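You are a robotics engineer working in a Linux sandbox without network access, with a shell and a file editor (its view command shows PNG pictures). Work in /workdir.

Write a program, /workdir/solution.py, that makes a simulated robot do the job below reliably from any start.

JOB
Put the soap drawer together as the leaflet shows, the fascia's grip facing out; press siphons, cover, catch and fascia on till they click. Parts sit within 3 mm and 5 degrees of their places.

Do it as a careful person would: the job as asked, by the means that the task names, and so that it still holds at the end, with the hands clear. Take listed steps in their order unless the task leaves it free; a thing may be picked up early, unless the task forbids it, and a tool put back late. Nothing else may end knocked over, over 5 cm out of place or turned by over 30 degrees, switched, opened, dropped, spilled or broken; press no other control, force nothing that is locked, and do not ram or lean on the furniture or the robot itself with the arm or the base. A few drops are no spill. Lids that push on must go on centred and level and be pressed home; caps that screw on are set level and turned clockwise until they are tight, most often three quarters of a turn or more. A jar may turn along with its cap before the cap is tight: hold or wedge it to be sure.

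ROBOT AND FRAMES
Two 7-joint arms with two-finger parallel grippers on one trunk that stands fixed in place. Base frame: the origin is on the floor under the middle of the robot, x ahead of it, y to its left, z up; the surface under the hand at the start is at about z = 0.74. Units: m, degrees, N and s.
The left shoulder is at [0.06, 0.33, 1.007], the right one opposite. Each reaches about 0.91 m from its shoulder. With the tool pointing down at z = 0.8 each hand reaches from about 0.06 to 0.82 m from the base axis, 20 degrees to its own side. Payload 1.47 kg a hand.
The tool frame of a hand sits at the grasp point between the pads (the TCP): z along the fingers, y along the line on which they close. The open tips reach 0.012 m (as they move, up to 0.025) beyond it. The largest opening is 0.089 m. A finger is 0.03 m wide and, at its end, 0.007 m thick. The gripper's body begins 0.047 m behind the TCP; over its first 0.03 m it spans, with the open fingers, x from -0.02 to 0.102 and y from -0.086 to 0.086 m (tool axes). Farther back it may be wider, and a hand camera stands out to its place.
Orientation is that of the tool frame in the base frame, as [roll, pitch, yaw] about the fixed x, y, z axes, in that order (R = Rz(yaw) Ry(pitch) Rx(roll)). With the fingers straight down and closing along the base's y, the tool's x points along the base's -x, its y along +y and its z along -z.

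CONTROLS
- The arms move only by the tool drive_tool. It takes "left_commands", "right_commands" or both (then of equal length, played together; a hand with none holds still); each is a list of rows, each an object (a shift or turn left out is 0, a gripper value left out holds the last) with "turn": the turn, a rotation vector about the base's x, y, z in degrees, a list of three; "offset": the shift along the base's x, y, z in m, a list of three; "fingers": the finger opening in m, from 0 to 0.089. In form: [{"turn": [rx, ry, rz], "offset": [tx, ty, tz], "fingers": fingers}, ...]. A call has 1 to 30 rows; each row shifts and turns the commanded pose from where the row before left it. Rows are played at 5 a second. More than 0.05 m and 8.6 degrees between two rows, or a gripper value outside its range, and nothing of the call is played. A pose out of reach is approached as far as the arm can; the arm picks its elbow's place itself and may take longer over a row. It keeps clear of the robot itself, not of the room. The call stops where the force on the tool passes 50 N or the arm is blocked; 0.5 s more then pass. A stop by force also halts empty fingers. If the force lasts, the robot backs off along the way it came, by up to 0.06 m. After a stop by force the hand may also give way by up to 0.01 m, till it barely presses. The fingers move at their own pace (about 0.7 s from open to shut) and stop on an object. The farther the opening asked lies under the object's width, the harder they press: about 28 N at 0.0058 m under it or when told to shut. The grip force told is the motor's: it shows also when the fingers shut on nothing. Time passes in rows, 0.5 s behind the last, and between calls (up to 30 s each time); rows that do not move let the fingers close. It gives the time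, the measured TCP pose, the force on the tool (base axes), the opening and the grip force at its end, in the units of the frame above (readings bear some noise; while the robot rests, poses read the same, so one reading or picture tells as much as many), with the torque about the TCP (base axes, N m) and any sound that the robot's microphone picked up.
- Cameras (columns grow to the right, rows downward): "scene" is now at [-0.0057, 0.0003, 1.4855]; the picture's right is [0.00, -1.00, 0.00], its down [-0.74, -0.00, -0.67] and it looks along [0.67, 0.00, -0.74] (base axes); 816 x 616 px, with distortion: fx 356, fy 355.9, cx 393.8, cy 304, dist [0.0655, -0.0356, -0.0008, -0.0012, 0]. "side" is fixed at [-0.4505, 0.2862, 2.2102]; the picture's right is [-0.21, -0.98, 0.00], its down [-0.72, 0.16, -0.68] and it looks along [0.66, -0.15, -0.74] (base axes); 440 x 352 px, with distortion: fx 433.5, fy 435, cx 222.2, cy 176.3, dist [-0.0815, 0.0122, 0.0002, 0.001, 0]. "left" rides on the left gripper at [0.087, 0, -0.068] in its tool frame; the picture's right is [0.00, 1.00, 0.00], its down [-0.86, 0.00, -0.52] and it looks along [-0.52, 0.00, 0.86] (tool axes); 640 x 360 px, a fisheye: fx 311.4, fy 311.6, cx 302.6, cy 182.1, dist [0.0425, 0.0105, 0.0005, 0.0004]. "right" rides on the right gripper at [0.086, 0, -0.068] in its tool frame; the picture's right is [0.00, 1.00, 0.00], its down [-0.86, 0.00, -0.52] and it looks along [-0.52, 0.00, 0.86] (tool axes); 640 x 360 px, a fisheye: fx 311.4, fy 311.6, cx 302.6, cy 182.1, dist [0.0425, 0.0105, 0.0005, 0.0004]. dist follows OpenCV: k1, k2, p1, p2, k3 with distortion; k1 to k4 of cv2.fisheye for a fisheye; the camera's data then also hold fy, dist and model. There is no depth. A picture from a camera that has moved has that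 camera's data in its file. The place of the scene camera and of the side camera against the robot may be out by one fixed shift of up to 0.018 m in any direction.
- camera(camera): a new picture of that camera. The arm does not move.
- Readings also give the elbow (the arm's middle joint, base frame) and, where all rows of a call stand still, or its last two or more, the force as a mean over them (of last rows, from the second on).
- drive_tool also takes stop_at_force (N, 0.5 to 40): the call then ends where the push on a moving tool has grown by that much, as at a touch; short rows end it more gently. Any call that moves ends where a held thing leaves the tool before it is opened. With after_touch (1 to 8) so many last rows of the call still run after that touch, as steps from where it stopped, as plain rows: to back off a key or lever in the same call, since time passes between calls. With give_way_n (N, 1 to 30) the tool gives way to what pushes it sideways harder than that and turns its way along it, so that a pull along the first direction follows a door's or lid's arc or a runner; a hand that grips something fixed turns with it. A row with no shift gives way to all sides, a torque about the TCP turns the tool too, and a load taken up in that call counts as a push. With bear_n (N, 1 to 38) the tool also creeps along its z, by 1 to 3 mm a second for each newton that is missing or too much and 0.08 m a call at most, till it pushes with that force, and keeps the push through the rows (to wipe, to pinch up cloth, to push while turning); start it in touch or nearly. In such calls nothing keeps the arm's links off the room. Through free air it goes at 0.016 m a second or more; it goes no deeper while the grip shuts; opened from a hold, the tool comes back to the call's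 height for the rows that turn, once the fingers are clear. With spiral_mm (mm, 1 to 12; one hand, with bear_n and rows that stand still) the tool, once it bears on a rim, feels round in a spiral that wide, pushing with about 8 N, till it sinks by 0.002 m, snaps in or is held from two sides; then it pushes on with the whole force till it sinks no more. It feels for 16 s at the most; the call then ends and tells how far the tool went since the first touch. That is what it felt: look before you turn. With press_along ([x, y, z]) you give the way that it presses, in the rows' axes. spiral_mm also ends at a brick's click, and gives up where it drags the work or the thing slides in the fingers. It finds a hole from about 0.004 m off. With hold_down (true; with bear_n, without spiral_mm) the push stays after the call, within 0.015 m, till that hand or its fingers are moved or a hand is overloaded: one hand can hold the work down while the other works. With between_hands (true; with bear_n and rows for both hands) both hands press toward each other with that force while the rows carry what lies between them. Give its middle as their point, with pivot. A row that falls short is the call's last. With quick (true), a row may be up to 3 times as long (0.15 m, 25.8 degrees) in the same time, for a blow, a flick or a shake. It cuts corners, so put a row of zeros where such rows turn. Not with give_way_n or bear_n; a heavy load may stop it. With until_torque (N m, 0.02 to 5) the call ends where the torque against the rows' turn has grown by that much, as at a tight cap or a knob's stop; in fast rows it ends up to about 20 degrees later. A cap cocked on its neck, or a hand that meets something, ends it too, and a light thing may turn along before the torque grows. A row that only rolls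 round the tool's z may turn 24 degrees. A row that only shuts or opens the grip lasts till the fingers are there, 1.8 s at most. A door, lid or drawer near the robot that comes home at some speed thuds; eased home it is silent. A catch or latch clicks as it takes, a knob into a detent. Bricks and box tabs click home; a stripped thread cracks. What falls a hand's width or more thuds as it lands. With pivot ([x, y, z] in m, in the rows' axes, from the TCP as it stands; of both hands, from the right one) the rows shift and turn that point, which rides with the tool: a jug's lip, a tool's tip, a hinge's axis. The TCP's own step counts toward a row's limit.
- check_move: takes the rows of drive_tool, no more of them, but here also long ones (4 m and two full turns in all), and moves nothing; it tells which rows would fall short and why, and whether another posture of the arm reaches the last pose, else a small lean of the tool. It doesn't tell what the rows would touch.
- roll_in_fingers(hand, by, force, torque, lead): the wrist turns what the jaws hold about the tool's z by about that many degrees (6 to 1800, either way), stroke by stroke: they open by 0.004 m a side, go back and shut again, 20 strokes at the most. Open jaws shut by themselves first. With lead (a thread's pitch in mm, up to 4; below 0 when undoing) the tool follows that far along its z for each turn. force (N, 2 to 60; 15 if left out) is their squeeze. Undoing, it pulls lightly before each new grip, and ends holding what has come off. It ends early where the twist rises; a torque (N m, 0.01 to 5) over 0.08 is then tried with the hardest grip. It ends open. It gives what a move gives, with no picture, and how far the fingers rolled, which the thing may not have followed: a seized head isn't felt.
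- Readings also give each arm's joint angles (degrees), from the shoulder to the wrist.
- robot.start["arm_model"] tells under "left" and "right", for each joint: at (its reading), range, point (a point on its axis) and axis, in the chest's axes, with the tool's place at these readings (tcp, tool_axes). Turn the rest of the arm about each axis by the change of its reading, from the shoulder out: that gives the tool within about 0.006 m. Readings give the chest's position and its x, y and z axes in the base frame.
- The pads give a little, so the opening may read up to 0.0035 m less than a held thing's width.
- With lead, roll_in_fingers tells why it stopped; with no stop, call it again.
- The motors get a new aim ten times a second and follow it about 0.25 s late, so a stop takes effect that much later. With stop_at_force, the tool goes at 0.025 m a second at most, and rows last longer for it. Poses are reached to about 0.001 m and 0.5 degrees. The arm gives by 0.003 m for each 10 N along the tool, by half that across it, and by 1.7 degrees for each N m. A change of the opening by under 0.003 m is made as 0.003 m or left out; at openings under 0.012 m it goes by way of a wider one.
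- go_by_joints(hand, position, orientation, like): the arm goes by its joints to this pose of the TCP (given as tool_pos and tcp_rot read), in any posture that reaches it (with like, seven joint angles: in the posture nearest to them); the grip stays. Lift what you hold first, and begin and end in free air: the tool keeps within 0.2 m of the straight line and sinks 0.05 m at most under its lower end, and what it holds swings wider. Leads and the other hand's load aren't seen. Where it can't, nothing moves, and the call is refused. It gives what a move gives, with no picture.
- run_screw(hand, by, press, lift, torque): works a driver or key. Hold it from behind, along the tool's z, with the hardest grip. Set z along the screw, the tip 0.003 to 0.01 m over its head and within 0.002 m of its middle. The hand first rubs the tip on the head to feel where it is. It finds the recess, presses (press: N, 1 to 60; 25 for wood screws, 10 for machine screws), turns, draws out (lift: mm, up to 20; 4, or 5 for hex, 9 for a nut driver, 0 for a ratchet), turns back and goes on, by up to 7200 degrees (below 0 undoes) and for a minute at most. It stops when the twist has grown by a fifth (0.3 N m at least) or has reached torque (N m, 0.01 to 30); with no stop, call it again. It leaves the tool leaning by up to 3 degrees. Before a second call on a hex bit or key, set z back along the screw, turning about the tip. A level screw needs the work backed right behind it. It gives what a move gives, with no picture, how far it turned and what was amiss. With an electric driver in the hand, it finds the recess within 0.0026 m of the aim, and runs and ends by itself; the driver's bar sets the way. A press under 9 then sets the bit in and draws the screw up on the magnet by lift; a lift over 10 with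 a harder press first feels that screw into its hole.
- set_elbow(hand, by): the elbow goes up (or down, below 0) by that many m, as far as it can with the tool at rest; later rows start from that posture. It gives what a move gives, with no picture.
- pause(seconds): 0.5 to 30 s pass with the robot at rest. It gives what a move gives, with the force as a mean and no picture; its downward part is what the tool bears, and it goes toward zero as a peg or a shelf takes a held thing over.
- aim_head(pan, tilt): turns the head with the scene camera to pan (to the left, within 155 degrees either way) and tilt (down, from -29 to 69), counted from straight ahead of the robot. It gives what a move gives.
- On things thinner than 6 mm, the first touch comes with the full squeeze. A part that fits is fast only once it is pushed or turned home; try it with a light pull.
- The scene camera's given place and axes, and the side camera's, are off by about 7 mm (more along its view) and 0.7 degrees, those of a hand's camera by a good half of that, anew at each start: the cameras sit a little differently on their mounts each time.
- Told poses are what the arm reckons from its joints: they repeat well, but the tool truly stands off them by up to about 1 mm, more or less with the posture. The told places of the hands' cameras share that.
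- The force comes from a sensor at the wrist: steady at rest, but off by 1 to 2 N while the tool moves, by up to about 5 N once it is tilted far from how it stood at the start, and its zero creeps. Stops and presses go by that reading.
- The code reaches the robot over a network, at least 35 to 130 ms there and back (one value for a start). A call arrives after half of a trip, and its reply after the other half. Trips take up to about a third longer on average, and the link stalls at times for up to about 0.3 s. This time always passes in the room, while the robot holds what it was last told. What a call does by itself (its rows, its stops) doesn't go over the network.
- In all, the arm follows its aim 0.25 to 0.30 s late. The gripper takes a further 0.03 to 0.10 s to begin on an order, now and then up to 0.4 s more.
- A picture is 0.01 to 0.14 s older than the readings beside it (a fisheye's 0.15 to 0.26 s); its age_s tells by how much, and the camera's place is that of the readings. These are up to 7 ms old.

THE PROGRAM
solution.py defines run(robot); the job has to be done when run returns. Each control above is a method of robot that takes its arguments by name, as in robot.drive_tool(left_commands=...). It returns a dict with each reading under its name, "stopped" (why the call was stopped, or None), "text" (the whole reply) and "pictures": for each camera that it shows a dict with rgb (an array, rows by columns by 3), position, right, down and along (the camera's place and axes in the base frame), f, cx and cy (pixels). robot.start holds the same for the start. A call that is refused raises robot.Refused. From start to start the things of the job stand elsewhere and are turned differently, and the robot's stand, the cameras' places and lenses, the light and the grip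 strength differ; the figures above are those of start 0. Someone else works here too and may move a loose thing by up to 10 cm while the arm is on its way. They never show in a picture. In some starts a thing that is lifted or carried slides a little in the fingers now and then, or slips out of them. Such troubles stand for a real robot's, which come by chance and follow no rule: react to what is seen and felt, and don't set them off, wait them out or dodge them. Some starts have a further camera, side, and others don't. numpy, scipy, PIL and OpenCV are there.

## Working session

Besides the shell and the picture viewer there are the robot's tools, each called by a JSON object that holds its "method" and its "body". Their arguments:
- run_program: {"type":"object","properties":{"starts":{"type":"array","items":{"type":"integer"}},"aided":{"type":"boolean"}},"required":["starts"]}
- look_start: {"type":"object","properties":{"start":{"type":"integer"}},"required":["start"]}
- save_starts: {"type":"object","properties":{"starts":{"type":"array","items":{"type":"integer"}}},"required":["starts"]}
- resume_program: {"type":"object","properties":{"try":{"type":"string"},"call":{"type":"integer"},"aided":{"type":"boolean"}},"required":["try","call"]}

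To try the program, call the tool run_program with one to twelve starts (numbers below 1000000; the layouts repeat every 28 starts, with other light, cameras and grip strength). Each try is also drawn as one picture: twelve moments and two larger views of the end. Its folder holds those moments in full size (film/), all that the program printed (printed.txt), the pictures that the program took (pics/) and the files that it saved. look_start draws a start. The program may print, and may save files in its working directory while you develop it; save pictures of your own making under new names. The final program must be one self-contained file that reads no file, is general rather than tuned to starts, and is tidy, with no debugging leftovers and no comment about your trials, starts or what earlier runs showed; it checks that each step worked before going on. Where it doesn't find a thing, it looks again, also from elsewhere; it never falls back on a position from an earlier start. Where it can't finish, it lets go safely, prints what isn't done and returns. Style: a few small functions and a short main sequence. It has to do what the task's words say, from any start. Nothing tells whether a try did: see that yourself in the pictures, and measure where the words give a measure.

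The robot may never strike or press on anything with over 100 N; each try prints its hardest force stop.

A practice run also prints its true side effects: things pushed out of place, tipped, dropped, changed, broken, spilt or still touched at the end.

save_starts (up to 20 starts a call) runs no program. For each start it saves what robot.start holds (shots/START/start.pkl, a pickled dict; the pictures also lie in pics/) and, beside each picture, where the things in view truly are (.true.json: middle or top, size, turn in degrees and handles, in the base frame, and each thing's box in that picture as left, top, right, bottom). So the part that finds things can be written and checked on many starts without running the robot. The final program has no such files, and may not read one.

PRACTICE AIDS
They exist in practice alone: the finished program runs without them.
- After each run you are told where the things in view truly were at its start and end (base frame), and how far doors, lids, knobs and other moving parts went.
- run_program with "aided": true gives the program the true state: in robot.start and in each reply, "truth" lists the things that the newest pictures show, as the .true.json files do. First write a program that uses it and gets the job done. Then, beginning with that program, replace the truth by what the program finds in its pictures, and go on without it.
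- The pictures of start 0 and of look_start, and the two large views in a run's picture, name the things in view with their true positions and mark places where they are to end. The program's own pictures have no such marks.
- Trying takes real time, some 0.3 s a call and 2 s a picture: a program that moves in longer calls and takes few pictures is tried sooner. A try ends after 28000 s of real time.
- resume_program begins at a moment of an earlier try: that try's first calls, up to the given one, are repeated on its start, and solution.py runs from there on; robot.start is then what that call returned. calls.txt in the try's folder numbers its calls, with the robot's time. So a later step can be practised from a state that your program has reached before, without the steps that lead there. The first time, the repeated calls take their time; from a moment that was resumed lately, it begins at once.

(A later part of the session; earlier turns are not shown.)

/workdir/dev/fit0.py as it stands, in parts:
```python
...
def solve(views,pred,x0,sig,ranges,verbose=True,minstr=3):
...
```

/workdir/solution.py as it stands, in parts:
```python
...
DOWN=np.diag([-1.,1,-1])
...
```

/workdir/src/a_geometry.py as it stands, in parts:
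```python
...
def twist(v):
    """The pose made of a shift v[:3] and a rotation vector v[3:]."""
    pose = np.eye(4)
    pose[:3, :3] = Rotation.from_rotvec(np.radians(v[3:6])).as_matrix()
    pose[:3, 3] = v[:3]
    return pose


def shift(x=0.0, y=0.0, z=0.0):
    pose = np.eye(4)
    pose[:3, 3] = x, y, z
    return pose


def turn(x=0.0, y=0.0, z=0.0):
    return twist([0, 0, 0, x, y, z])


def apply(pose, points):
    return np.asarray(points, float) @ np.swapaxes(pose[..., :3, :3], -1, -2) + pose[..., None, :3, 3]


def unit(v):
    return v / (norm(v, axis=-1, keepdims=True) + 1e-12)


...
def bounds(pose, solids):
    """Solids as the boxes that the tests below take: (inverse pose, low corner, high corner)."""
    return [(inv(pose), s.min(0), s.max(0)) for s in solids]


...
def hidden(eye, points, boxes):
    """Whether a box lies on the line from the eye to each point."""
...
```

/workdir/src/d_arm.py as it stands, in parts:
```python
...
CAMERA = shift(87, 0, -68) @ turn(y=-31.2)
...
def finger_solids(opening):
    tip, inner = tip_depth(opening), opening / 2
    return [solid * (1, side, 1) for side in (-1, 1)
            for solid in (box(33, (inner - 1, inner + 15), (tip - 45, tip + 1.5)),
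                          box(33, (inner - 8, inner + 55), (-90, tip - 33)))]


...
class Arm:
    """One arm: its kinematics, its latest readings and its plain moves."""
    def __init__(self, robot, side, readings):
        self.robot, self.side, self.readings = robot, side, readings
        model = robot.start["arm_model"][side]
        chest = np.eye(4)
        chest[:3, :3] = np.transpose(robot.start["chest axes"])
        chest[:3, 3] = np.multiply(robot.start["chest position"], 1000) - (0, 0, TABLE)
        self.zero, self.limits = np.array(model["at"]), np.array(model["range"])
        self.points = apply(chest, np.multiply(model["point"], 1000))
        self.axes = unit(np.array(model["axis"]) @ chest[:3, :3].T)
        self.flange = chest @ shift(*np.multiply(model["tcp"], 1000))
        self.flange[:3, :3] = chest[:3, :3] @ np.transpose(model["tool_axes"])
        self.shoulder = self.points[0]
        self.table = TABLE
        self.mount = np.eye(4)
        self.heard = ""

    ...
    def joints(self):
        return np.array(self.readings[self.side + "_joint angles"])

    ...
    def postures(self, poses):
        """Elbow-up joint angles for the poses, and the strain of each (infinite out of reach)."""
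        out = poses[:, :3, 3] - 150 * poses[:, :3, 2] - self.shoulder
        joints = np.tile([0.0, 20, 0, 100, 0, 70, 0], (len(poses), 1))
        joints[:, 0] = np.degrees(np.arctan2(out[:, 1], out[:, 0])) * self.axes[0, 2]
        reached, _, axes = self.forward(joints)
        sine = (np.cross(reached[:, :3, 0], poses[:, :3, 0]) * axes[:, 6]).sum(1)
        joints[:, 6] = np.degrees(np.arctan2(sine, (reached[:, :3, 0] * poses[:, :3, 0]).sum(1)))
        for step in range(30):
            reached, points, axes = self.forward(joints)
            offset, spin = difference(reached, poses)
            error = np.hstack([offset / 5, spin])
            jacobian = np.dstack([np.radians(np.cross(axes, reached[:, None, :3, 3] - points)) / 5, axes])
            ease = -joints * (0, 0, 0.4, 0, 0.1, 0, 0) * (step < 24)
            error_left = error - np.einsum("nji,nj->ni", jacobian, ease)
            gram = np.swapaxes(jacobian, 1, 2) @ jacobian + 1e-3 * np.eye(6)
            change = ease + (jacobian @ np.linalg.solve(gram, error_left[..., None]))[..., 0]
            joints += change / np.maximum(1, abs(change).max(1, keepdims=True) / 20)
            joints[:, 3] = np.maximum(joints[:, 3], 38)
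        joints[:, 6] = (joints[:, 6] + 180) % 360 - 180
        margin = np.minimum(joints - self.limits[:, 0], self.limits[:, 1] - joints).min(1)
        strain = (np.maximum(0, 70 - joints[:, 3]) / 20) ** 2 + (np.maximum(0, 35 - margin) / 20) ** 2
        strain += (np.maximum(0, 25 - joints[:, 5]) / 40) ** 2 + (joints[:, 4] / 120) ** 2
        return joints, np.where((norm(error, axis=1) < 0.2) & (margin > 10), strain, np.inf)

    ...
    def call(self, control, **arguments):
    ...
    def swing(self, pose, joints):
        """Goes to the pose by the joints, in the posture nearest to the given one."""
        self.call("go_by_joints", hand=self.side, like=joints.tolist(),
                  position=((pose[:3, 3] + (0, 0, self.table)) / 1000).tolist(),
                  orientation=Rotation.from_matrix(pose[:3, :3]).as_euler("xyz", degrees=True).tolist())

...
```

```bash
cd /workdir/src; python3 - <<'E'
s=open('d_arm.py').read()
s=s.replace("""            ease = -joints * (0, 0, 0.4, 0, 0.1, 0, 0) * (step < 24)
""","""            ease = -joints * (0, 0, 0.3, 0, 0.08, 0, 0)
            ease[:, 6] = np.clip(joints[:, 6], -145, 145) - joints[:, 6]
            ease *= step < 24
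""")
s=s.replace("""            joints[:, 3] = np.maximum(joints[:, 3], 38)
        joints[:, 6] = (joints[:, 6] + 180) % 360 - 180
""","""            joints[:, 3] = np.maximum(joints[:, 3], 38)
            joints[:, 6] = (joints[:, 6] + 180) % 360 - 180
""")
open('d_arm.py','w').write(s)
E
cat > b_things.py <<'E'


# ---------------------------------------------------------------- the things

UPRIGHT = np.eye(4)
ON_FRONT, ON_BACK, ON_SIDE, ON_HEAD = turn(x=90), turn(x=-90), turn(y=90), turn(x=180)


@dataclass
class Kind:
    """What a thing looks like, how it can lie and where it belongs."""
    tone: str                                       # the picture channel in which it stands out
    solids: list                                    # convex pieces
    rests: list = field(default_factory=lambda: [UPRIGHT])
    rounding: float = 0.0                           # radius of its edges
    outlined: bool = True                           # whether its silhouette is of use
    faces: list = field(default_factory=list)       # flat shapes: (corners, +1 in tone or -1 not)
    holes: list = field(default_factory=list)       # dark openings: (middle, normal, half sizes)
    seat: tuple = None                              # its place in the shell


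def siphon(tone, diameter, bore, y):
    return Kind(tone, [rod(diameter, (0, 37))], [ON_FRONT, UPRIGHT, ON_HEAD], seat=(6, y, 6),
                holes=[((0, 0, 0), (0, 0, -1), (bore / 2, bore / 2, 0))])


def plate(tone, width, x, y):
    marks = [(box(24, (side, side), (z - 0.7, z + 0.7)), -1) for side in (-2.1, 2.1) for z in (17, 26, 35)]
    return Kind(tone, [box(width, 4, (0, 46)), box(28, 6, (46, 68))], [ON_FRONT], seat=(x, y, 3))


RIM = 51
RIM_FACES = ([(box((x - 1.5, x + 1.5), 214, (RIM, RIM)), 1) for x in (-83.5, -20.5, 32.5, 83.5)]
             + [(box(span, (y - 1.5, y + 1.5), (RIM, RIM)), 1)
                for span, y in (((-85, 85), -108.5), ((-85, 85), 108.5), ((-19, 31), 1.5))])
COVER_FACES = [(box(55, 111, (10, 10)), 1)] + [(box(34, (y - 1.5, y + 1.5), (10, 10)), -1)
                                               for y in (-44, -37, -30, 30, 37, 44)]
KINDS = {
    "leaflet": Kind("grey", [apply(turn(x=-30), box(390, (0, 3), (0, 305)))]),
    "shell": Kind("rim", [box(172, 220, (0, RIM)), box(170, (-134, -110), (0, 33))], outlined=False, faces=RIM_FACES),
    "block": Kind("wood", [box(80, 90, (0, 18))], rounding=1.5),
    "green siphon": siphon("green", 24, 15, 42),
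    "blue siphon": siphon("blue", 20, 11, -52),
    "divider": plate("dull", 47, 58, -10),
    "gate": plate("teal", 59, -52, 30),
    "cover": Kind("pale", [box(55, 111, (0, 10)), box(12, 40, (10, 26))], outlined=False, faces=COVER_FACES,
                  seat=(6, -53.5, 43)),
    "catch": Kind("orange", [box(24, 18, (0, 26))], [ON_FRONT, UPRIGHT, ON_HEAD, ON_SIDE], rounding=1.5,
                  holes=[((0, 0, 0), (0, 0, -1), (7.5, 4.5, 0))], seat=(6, 95, 37)),
    "fascia": Kind("white", [box(190, 22, (0, 72))], [shift(z=1.5) @ turn(x=87), UPRIGHT], rounding=3,
                   holes=[((x, 0, 0), (0, 0, -1), (10.5, 3.5, 0)) for x in (-55, 55)], seat=(0, -122, 3)),
}
SLOTS = [shift(0, y, 4) for y in (-22, 22)]


def resting(kind, rest, x=0.0, y=0.0, yaw=0.0):
    """The pose of a thing that lies in this way on the table, its middle over (x, y)."""
    corners = apply(rest, np.vstack(kind.solids))
    middle = (corners.min(0) + corners.max(0)) / 2
    return shift(x, y) @ turn(z=yaw) @ shift(-middle[0], -middle[1], -corners[:, 2].min()) @ rest


def middle_of(kind, pose):
    corners = np.vstack(kind.solids)
    return apply(pose, [(corners.min(0) + corners.max(0)) / 2])[0]
E
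cat > c_vision.py <<'E'


# ---------------------------------------------------------------- vision

# Colours as (log red/green, log blue/green), counted from the colour of the table.
COLOURS = {"green": (-0.44, -0.55), "blue": (-0.37, 0.28), "teal": (-0.74, -0.14), "orange": (0.77, -0.99),
           "wood": (0.35, -0.49), "grey": (0.19, -0.18)}
LEVEL = np.diag([4.0, 4.0, 0, 0, 0, 4.0])[[0, 1, 5]]


def ramp(value, low, high):
    return np.clip((value - low) / (high - low), 0, 1)


class Shot:
    """A picture of a hand camera, with the pose of the hand that took it."""

    def __init__(self, arm, picture):
        self.arm, self.lens, self.tool, self.opening = arm, picture, arm.pose, arm.opening
        self.told = shift(*np.multiply(picture["position"], 1000))
        self.told[:3, :3] = Rotation.from_matrix(
            np.transpose([picture["right"], picture["down"], picture["along"]])).as_matrix()
        self.rgb = picture["rgb"].astype(np.float32)
        self.fingers = bounds(self.tool, finger_solids(self.opening))
        self.tones = {}

    @property
    def camera(self):
        return shift(z=-self.arm.table) @ self.told @ self.arm.mount

    def project(self, points, to_camera=None):
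        """The pixels of points; they are in the base frame unless `to_camera` tells otherwise."""
        x, y, z = apply(inv(self.camera) if to_camera is None else to_camera, points).T
        radius = np.hypot(x, y) + 1e-9
        angle = np.arctan2(radius, z)
        scale = angle * np.polyval([*self.lens["dist"][3::-1], 1], angle ** 2) / radius
        return np.stack([self.lens["f"] * x * scale + self.lens["cx"],
                         self.lens["fy"] * y * scale + self.lens["cy"]], -1)

    def shows(self, points, boxes=()):
        """Which points are inside the picture, and not behind the fingers or these boxes."""
        pixels = self.project(points)
        inside = ((pixels > 4) & (pixels < np.subtract(self.rgb.shape[1::-1], 5))).all(1)
        return inside & ~hidden(self.camera[:3, 3], points, [*self.fingers, *boxes])

    def tone(self, name):
        """How much each pixel has the look of that name, from 0 to 1."""
        if name not in self.tones:
            self.tones[name] = self.make_tone(name).astype(np.float32)
        return self.tones[name]

    def make_tone(self, name):
        if name == "log":
            return np.log(cv2.GaussianBlur(self.rgb, (0, 0), 0.7) + 4)
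        if name == "light":
            return self.tone("log")[..., 1]
        if name == "chroma":
            chroma = self.tone("log")[..., ::2] - self.tone("light")[..., None]
            return chroma - self.arm.table_colour
        if name == "table":
            return ramp(norm(self.tone("chroma"), axis=-1), 0.16, 0.08)
        if name == "table light":
            weight = cv2.resize(self.tone("table"), None, fx=1 / 8, fy=1 / 8, interpolation=cv2.INTER_AREA) + 1e-4
            light = cv2.resize(self.tone("light"), weight.shape[::-1], interpolation=cv2.INTER_AREA)
            local = cv2.GaussianBlur(weight * light, (0, 0), 10) / cv2.GaussianBlur(weight, (0, 0), 10)
            return self.tone("light") - cv2.resize(local, self.rgb.shape[1::-1])
        if name == "pale":
            return ramp(self.tone("table light"), -0.25, 0.35) * ramp(norm(self.tone("chroma") - (-0.06, 0.04), axis=-1), 0.22, 0.1)
        if name == "white":
            return self.tone("grey") * ramp(self.tone("table light"), -0.6, 0.3)
        if name == "dull":
            return self.tone("grey") * ramp(self.tone("table light"), 0.5, 0.1)
        if name == "rim":
            ridge = cv2.morphologyEx(self.tone("light"), cv2.MORPH_TOPHAT, np.ones((13, 13), np.uint8))
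            return ramp(ridge, 0, 0.7) * ramp(cv2.dilate(self.tone("grey"), np.ones((5, 5), np.uint8)), 0.2, 0.6)
        colour = np.array(COLOURS[name])
        share = self.tone("chroma") @ colour / (colour @ colour)
        off = norm(self.tone("chroma") - np.clip(share, 0, 1.3)[..., None] * colour, axis=-1)
        return np.clip(share, 0, 1) * np.exp(-(off / (0.06 + 0.25 * norm(colour))) ** 2)


def sample(image, pixels):
    pixels = np.asarray(pixels, np.float32)
    return cv2.remap(image, pixels[..., 0], pixels[..., 1], cv2.INTER_LINEAR, borderMode=cv2.BORDER_REPLICATE)


def table_colour(shot):
    """The commonest bluish colour of a picture, as the measure for all other colours."""
    chroma = (shot.tone("log")[..., ::2] - shot.tone("light")[..., None]).reshape(-1, 2)[::7]
    bluish = chroma[chroma[:, 1] - chroma[:, 0] >= np.percentile(chroma[:, 1] - chroma[:, 0], 80) - 0.1]
    return np.median(bluish, 0)


def hull_samples(corners, eye, spacing):
    """Points along the outline of a convex shape as the eye sees it, with tangents and outward normals."""
    ahead = unit(corners.mean(0) - eye)
    across = unit(np.cross(ahead, (0.3, 0.5, 0.8)))
    flat = (corners - eye) @ np.transpose([across, np.cross(ahead, across)]) / ((corners - eye) @ ahead)[:, None]
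    ring = corners[cv2.convexHull(np.float32(1000 * flat), returnPoints=False).ravel()]
    sides = np.roll(ring, -1, 0) - ring
    counts = np.maximum(1, np.round(norm(sides, axis=1) / spacing)).astype(int)
    shares = np.concatenate([(np.arange(n) + 0.5) / n for n in counts])[:, None]
    sides = np.repeat(sides, counts, 0)
    points = np.repeat(ring, counts, 0) + shares * sides
    outward = unit(np.cross(sides, points - eye))
    return points, unit(sides), outward * np.sign(((points - corners.mean(0)) * outward).sum(1))[:, None]


def outline(kind, eye):
    """A thing's visible edges in its own frame: points, tangents and the way into its tone."""
    spacing = max(norm(eye) / 70, np.ptp(kind.solids[0], axis=0).max() / 40)
    found = []
    for i, solid in enumerate(kind.solids if kind.outlined else []):
        core = solid - kind.rounding * np.sign(solid - solid.mean(0))
        points, tangents, outward = hull_samples(core, eye, spacing)
        points = points + kind.rounding * outward
        others = bounds(UPRIGHT, kind.solids[:i] + kind.solids[i + 1:])
        keep = ~hidden(eye, eye + 3 * (points + 0.7 * outward - eye), others)
        found.append((points[keep], tangents[keep], -outward[keep]))
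    for corners, sign in kind.faces:
        points, tangents, outward = hull_samples(corners, eye, spacing)
        keep = ~hidden(eye, points + 0.5 * unit(eye - points), bounds(UPRIGHT, kind.solids))
        found.append((points[keep], tangents[keep], -sign * outward[keep]))
    return [np.vstack(part) for part in zip(*found)]


def find_edges(shot, tone, pixels, normals, reach):
    """The offset along each normal to the best edge, and how clear that edge is (0 to 1).

    A wide search goes by the tone. A narrow one goes by plain colour, which has no bias.
    """
    steps = np.arange(-reach - 2, reach + 2.1, 0.5)
    line = pixels[:, None] + steps[:, None] * normals[:, None]
    lines = [line + k * normals[:, None, ::-1] * (1, -1) for k in (-1.3, 0, 1.3)]
    if reach > 2:
        profile = sum(sample(shot.tone(tone), one) for one in lines) * 3
    else:
        colours = sum(sample(shot.rgb, one) for one in lines) / 3
        middle = len(steps) // 2
        contrast = unit(colours[:, middle + 2:middle + 6].mean(1) - colours[:, middle - 5:middle - 1].mean(1))
        profile = np.einsum("nsc,nc->ns", colours, contrast) / 20
    slope = profile[:, 4:] + profile[:, 3:-1] - profile[:, 1:-3] - profile[:, :-4]
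    steps = steps[2:-2]
    best = 1 + np.argmax((slope * (1 - 0.4 * (steps / reach) ** 2))[:, 1:-1], 1)
    before, peak, after = (slope[np.arange(len(best)), best + k] for k in (-1, 0, 1))
    fraction = np.clip((before - after) / np.minimum(before - 2 * peak + after, -1e-6) / 2, -1, 1)
    return steps[best] + fraction / 2, ramp(peak, 0.25, 1.0)


def measure(shot, kind, pose, boxes, reach):
    """The thing's edge points that the shot shows: (points, pixels, normals, offsets, clarity)."""
    to_camera = inv(shot.camera) @ pose
    points, tangents, inward = outline(kind, inv(to_camera)[:3, 3])
    shown = shot.shows(apply(pose, points), boxes)
    if shown.sum() < 4:
        return None
    points, tangents, inward = points[shown], tangents[shown], inward[shown]
    pixels = shot.project(points, to_camera)
    normals = unit(shot.project(points + 0.1 * tangents, to_camera) - pixels)[:, ::-1] * (1, -1)
    normals *= np.sign(((shot.project(points + 0.1 * inward, to_camera) - pixels) * normals).sum(1))[:, None]
    return points, pixels, normals, *find_edges(shot, kind.tone, pixels, normals, reach)


def fit(kind, shots, place, count, boxes, reaches):
    """Fits a thing's edges to the shots.

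    place(x, i) gives the thing's pose for shot i from `count` unknowns x, each expected to
    lie within about 1 of 0. Returns x and the share of the edges that were found in place.
    """
    x, support = np.zeros(count), 0.0
    for reach in reaches:
        rows, offsets, clarity = [], [], []
        for i, shot in enumerate(shots):
            seen = measure(shot, kind, place(x, i), boxes, reach)
            if seen:
                points, pixels, normals = seen[:3]
                moved = [shot.project(points, inv(shot.camera) @ place(x + 0.01 * d, i)) for d in np.eye(count)]
                rows.append(np.einsum("knc,nc->nk", moved - pixels, normals) / 0.01)
                offsets.append(seen[3])
                clarity.append(seen[4])
        if not rows:
            return x, 0.0
        rows, offsets, clarity = np.vstack(rows), np.concatenate(offsets), np.concatenate(clarity)
        step = np.zeros(count)
        for spread in np.geomspace(reach, max(0.4, reach / 8), 8):
            weights = clarity / (spread ** 2 + (offsets - rows @ step) ** 2) / 4
            step = np.linalg.solve(rows.T @ (rows * weights[:, None]) + np.eye(count), rows.T @ (weights * offsets) - x)
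        x = x + step
        if reach > 2:
            support = np.sum(clarity * np.exp(-((offsets - rows @ step) / 1.6) ** 2)) / (len(clarity) + 4)
    return x, support


def refine(kind, shots, pose, boxes, freedom=LEVEL, reaches=(10, 6, 3, 3, 1.5, 1.5)):
    """The pose that fits the shots best, moved along the twists in `freedom`; and its support."""
    centre = shift(*middle_of(kind, pose))

    def place(x, _=None):
        return centre @ twist(x @ freedom) @ inv(centre) @ pose

    x, support = fit(kind, shots, place, len(freedom), boxes, reaches)
    return place(x), support


def hole_evidence(kind, shots, pose, boxes):
    """From 1 if the thing's openings are seen where this pose has them, to -1 if seen not to be there."""
    votes = []
    for shot, (middle, normal, half) in product(shots, kind.holes):
        facing = unit(apply(inv(pose), [shot.camera[:3, 3]])[0] - middle) @ normal
        around = np.array([d for d in product((-1, 0, 1), repeat=3) if np.abs(d).sum() == 1 and np.dot(d, half)])
        points = apply(pose, np.vstack([middle + 0.4 * around * half, middle + around * np.add(half, 2)]))
        if facing > 0.3 and shot.shows(points, boxes).all():
            inside, outside = sample(shot.tone("light"), shot.project(points)[None]).reshape(2, -1)
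            votes.append((facing ** 2, np.clip((np.median(outside) - np.median(inside) - 0.13) / 0.1, -1, 1)))
    return sum(weight * vote for weight, vote in votes) / (0.05 + sum(weight for weight, _ in votes))


def top_view(shots, tone, height, area, cell, boxes):
    """The tone on a level plane, merged from the shots, for the area (x0, y0, x1, y1)."""
    size = np.ceil(np.subtract(area[2:], area[:2]) / cell / 4).astype(int)
    x, y = np.meshgrid(*(area[k] + cell * (4 * np.arange(size[k]) + 1.5) for k in (0, 1)))
    points = np.stack([x.ravel(), y.ravel(), np.full(x.size, height)], 1)
    total, weights = 0, 1e-6
    for shot in shots:
        rays = shot.camera[:3, 3] - points
        weight = shot.shows(points, boxes) * (300 * rays[:, 2] / (rays ** 2).sum(1)) ** 3
        coarse = np.float32(np.dstack([shot.project(points).reshape(*x.shape, 2), weight.reshape(x.shape)]))
        coarse[..., 2] *= cv2.erode(np.uint8(coarse[..., 2] > 0), None)
        fine = cv2.resize(coarse, None, fx=4, fy=4)
        total, weights = total + fine[..., 2] * sample(shot.tone(tone), fine[..., :2]), weights + fine[..., 2]
    return np.float32(total / weights)


def template(kind, pose, cell):
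    """A thing seen from above: its tone counts for it, and that tone round about it against it."""
    shapes = [(solid, 1) for solid in kind.solids if kind.outlined] + kind.faces
    half = int(max(norm(apply(pose, solid)[:, :2], axis=1).max() for solid in kind.solids) / cell) + 7
    inside = np.zeros((2 * half + 1,) * 2, np.uint8)
    for corners, sign in shapes:
        ring = cv2.convexHull(np.int32(16 * (apply(pose, corners)[:, :2] / cell + half)))
        cv2.fillConvexPoly(inside, ring, int(sign > 0), cv2.LINE_8, 4)
    around = cv2.dilate(inside, cv2.getStructuringElement(cv2.MORPH_ELLIPSE, (11, 11))) - inside
    return np.float32(inside / inside.sum() - around / around.sum())


def guesses(kind, rest, shots, area, boxes):
    """Rough poses, the likeliest first, of a thing that lies in this way somewhere in the area."""
    corners = apply(resting(kind, rest), np.vstack(kind.solids))
    size, top = np.ptp(corners, axis=0)[:2].max(), corners[:, 2].max()
    cell = 1.5 if size < 150 else 3.0 if size < 300 else 6.0
    height = apply(resting(kind, rest), kind.faces[0][0])[0, 2] if kind.faces else min(0.7 * top, 20)
    view = top_view(shots, kind.tone, height, area, cell, boxes)
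    best, best_yaw = np.zeros_like(view), np.zeros_like(view)
    for yaw in np.arange(0, 360 if kind.tone == "rim" else 180, 15 if size < 50 else 4):
        score = cv2.filter2D(view, -1, template(kind, resting(kind, rest, yaw=yaw), cell), borderType=cv2.BORDER_CONSTANT)
        best_yaw[score > best] = yaw
        best = np.maximum(best, score)
    found = []
    while len(found) < 2 and best.max() > 0.12:
        row, column = np.unravel_index(best.argmax(), best.shape)
        found.append((best.max(), resting(kind, rest, area[0] + cell * column, area[1] + cell * row, best_yaw[row, column])))
        cv2.circle(best, (int(column), int(row)), int(size / cell / 2), 0, -1)
    return found
E
cat > /workdir/dev/dbg.py <<'E'


# ---- development wrapper
import pickle as _pk, time as _tm, zlib as _zl
np.set_printoptions(precision=1,suppress=True,linewidth=170)
_LOG=[]; _T0=_tm.time(); _STATE={}
_shot_init=Shot.__init__
def _init(self,arm,picture):
    _shot_init(self,arm,picture); self.index=len(_LOG)
    _LOG.append(dict(tag=_STATE.get('tag',''),cam=arm.side,pic=picture,mount=arm.mount.copy(),table=arm.table,colour=getattr(arm,'table_colour',None),state={k:v for k,v in arm.readings.items() if k not in('pictures','arm_model','text')}))
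Shot.__init__=_init
def dbg(*a):
    r=_STATE.get('readings',{})
    print('[%3.0f|%4.0f|p%d]'%(r.get('clock',0),_tm.time()-_T0,len(_LOG)-1),*[('%.2f'%x if isinstance(x,(float,np.floating)) else x) for x in a])
def pz(T):
    return '(%.1f %.1f %.1f | %.1f %.1f %.1f)'%(*T[:3,3],*Rotation.from_matrix(T[:3,:3]).as_euler('xyz',degrees=True))
_run=run
def run(robot):
    try: _run(robot)
    finally:
        _pk.dump(_LOG,open('log.pkl','wb'))
E
cat > /workdir/dev/e2.py <<'E'


def camera_pose(eye, target, heading):
    """tool pose"""
    ahead = unit(np.subtract(target, eye))
    side = unit(np.cross(ahead, apply(turn(z=heading), [(-1.0, 0, 0)])[0]))
    pose = shift(*eye)
    pose[:3, :3] = np.transpose([np.cross(side, ahead), side, ahead])
    return pose @ inv(CAMERA)

def run(robot):
    readings=dict(robot.start); _STATE['readings']=readings
    arms=[Arm(robot,s,readings) for s in('left','right')]
    for a in arms: Shot(a,robot.start['pictures'][a.side])
    def snap(a):
        a.call('pause',seconds=0.5)
        Shot(a,a.call('camera',camera=a.side)['pictures'][a.side])
    def go(a,T):
        q,c=a.postures(T[None])
        if not np.isfinite(c[0]): dbg('infeasible',pz(T)); return False
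        try: a.swing(T,q[0])
        except Failed as e: dbg(e); return False
        dbg('dq',a.joints-q[0],q[0])
        return True
    for a,s in zip(arms,(1,-1)):
        go(a,shift(380,s*380,330)@turn(z=-s*70)@DOWN)
    for a,s in zip(arms,(1,-1)):
        for eye,tgt,h in (((450,s*230,400),(680,s*230,0),-s*35),((560,s*60,400),(620,s*130,0),s*90)):
            if go(a,camera_pose(eye,tgt,h)): snap(a)
        go(a,shift(380,s*380,330)@turn(z=s*70)@DOWN)
E
cat > /workdir/dev/build.sh <<'E'
#!/bin/bash
# build.sh files... : development build
cd /workdir; cat src/[a-d]_*.py "$@" dev/dbg.py > solution.py
E
chmod +x /workdir/dev/build.sh; cd /workdir; dev/build.sh dev/e2.py; python3 -c "
exec(open('solution.py').read())
T=camera_pose((450,230,400),(680,230,0),-35);print(T, (T@CAMERA))
T=camera_pose((560,60,400),(620,130,0),90);print(T)
"
```

```text
[[ -0.8   0.5   0.1 527.9]
 [  0.5   0.8   0.3 205.4]
 [  0.1   0.3  -0.9 325.7]
 [  0.    0.    0.    1. ]] [[ -0.7   0.5   0.5 450. ]
 [  0.6   0.8  -0.  230. ]
 [ -0.4   0.3  -0.9 400. ]
 [  0.    0.    0.    1. ]]
[[ -0.1  -1.    0.1 574.1]
 [ -0.9   0.   -0.4 116.2]
 [  0.4  -0.1  -0.9 306. ]
 [  0.    0.    0.    1. ]]
```

```bash
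cd /workdir; ls; ls src dev runs; cat src/a_geometry.py src/b_things.py
```

```text
dev
pics
runs
shots
solution.py
src
start0
dev:
build.sh
dbg.py
e1.py
e2.py
fit0.py
geo.py
kin.py
m9.py
mont.py
xlib.py

runs:
003_start2
004_start0
005_start9
006_start9
007_start9
008_start2
008_start8
008_start9

src:
a_geometry.py
b_things.py
c_vision.py
d_arm.py
"""Assemble the soap drawer with two arms and their hand cameras.

Lengths are in mm and angles in degrees. Poses are 4 x 4 matrices in the base
frame, lowered so that the table top is z = 0. A part's own frame has its origin
under its middle and the axes of the shell it is seated in: x across, y to the back.
"""
from dataclasses import dataclass, field
from itertools import product

import cv2
import numpy as np
from numpy.linalg import inv, norm
from scipy.spatial.transform import Rotation


class Failed(Exception):
    """A step did not work out; the caller may try it in another way."""


# ---------------------------------------------------------------- geometry

def twist(v):
    """The pose made of a shift v[:3] and a rotation vector v[3:]."""
    pose = np.eye(4)
    pose[:3, :3] = Rotation.from_rotvec(np.radians(v[3:6])).as_matrix()
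    pose[:3, 3] = v[:3]
    return pose


def shift(x=0.0, y=0.0, z=0.0):
    pose = np.eye(4)
    pose[:3, 3] = x, y, z
    return pose


def turn(x=0.0, y=0.0, z=0.0):
    return twist([0, 0, 0, x, y, z])


def apply(pose, points):
    return np.asarray(points, float) @ np.swapaxes(pose[..., :3, :3], -1, -2) + pose[..., None, :3, 3]


def unit(v):
    return v / (norm(v, axis=-1, keepdims=True) + 1e-12)


def difference(a, b):
    """The shift and the rotation vector, in base axes, that lead from pose a to pose b."""
    spin = Rotation.from_matrix(b[..., :3, :3] @ np.swapaxes(a[..., :3, :3], -1, -2))
    return b[..., :3, 3] - a[..., :3, 3], spin.as_rotvec(degrees=True)


def nudged(pose, v):
    """The pose shifted by v[:3] and turned about its own origin by v[3:], in base axes."""
    return shift(*pose[:3, 3]) @ twist(v) @ shift(*-pose[:3, 3]) @ pose


def box(x, y, z):
    """The corners of a box; each argument is a pair of limits, or a size about zero."""
    spans = [s if np.ndim(s) else (-s / 2, s / 2) for s in (x, y, z)]
    return np.array(list(product(*spans)), float)


def rod(diameter, z):
    angles = np.linspace(0, 2 * np.pi, 24, endpoint=False)
    return np.array([(diameter / 2 * np.cos(a), diameter / 2 * np.sin(a), h) for a in angles for h in z])


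def bounds(pose, solids):
    """Solids as the boxes that the tests below take: (inverse pose, low corner, high corner)."""
    return [(inv(pose), s.min(0), s.max(0)) for s in solids]


def gap(points, boxes):
    """The distance from each point to the nearest box; below zero inside one."""
    nearest = np.full(points.shape[:-1], 1e3)
    for to_box, low, high in boxes:
        local = points @ to_box[:3, :3].T + to_box[:3, 3]
        out = np.maximum(low - local, local - high)
        nearest = np.minimum(nearest, norm(np.maximum(out, 0), axis=-1) + np.minimum(out.max(-1), 0))
    return nearest


def hidden(eye, points, boxes):
    """Whether a box lies on the line from the eye to each point."""
    hit = np.zeros(len(points), bool)
    for to_box, low, high in boxes:
        start = apply(to_box, np.atleast_2d(eye))
        ray = apply(to_box, points) - start + 1e-9
        a, b = (low - start) / ray, (high - start) / ray
        hit |= np.maximum(np.minimum(a, b).max(1), 0) < np.minimum(np.maximum(a, b).min(1), 1)
    return hit


DOWN = turn(y=180)


# ---------------------------------------------------------------- the things

UPRIGHT = np.eye(4)
ON_FRONT, ON_BACK, ON_SIDE, ON_HEAD = turn(x=90), turn(x=-90), turn(y=90), turn(x=180)


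@dataclass
class Kind:
    """What a thing looks like, how it can lie and where it belongs."""
    tone: str                                       # the picture channel in which it stands out
    solids: list                                    # convex pieces
    rests: list = field(default_factory=lambda: [UPRIGHT])
    rounding: float = 0.0                           # radius of its edges
    outlined: bool = True                           # whether its silhouette is of use
    faces: list = field(default_factory=list)       # flat shapes: (corners, +1 in tone or -1 not)
    holes: list = field(default_factory=list)       # dark openings: (middle, normal, half sizes)
    seat: tuple = None                              # its place in the shell


def siphon(tone, diameter, bore, y):
    return Kind(tone, [rod(diameter, (0, 37))], [ON_FRONT, UPRIGHT, ON_HEAD], seat=(6, y, 6),
                holes=[((0, 0, 0), (0, 0, -1), (bore / 2, bore / 2, 0))])


def plate(tone, width, x, y):
    marks = [(box(24, (side, side), (z - 0.7, z + 0.7)), -1) for side in (-2.1, 2.1) for z in (17, 26, 35)]
    return Kind(tone, [box(width, 4, (0, 46)), box(28, 6, (46, 68))], [ON_FRONT], seat=(x, y, 3))


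RIM = 51
RIM_FACES = ([(box((x - 1.5, x + 1.5), 214, (RIM, RIM)), 1) for x in (-83.5, -20.5, 32.5, 83.5)]
             + [(box(span, (y - 1.5, y + 1.5), (RIM, RIM)), 1)
                for span, y in (((-85, 85), -108.5), ((-85, 85), 108.5), ((-19, 31), 1.5))])
COVER_FACES = [(box(55, 111, (10, 10)), 1)] + [(box(34, (y - 1.5, y + 1.5), (10, 10)), -1)
                                               for y in (-44, -37, -30, 30, 37, 44)]
KINDS = {
    "leaflet": Kind("grey", [apply(turn(x=-30), box(390, (0, 3), (0, 305)))]),
    "shell": Kind("rim", [box(172, 220, (0, RIM)), box(170, (-134, -110), (0, 33))], outlined=False, faces=RIM_FACES),
    "block": Kind("wood", [box(80, 90, (0, 18))], rounding=1.5),
    "green siphon": siphon("green", 24, 15, 42),
    "blue siphon": siphon("blue", 20, 11, -52),
    "divider": plate("dull", 47, 58, -10),
    "gate": plate("teal", 59, -52, 30),
    "cover": Kind("pale", [box(55, 111, (0, 10)), box(12, 40, (10, 26))], outlined=False, faces=COVER_FACES,
                  seat=(6, -53.5, 43)),
    "catch": Kind("orange", [box(24, 18, (0, 26))], [ON_FRONT, UPRIGHT, ON_HEAD, ON_SIDE], rounding=1.5,
                  holes=[((0, 0, 0), (0, 0, -1), (7.5, 4.5, 0))], seat=(6, 95, 37)),
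    "fascia": Kind("white", [box(190, 22, (0, 72))], [shift(z=1.5) @ turn(x=87), UPRIGHT], rounding=3,
                   holes=[((x, 0, 0), (0, 0, -1), (10.5, 3.5, 0)) for x in (-55, 55)], seat=(0, -122, 3)),
}
SLOTS = [shift(0, y, 4) for y in (-22, 22)]


def resting(kind, rest, x=0.0, y=0.0, yaw=0.0):
    """The pose of a thing that lies in this way on the table, its middle over (x, y)."""
    corners = apply(rest, np.vstack(kind.solids))
    middle = (corners.min(0) + corners.max(0)) / 2
    return shift(x, y) @ turn(z=yaw) @ shift(-middle[0], -middle[1], -corners[:, 2].min()) @ rest


def middle_of(kind, pose):
    corners = np.vstack(kind.solids)
    return apply(pose, [(corners.min(0) + corners.max(0)) / 2])[0]
```

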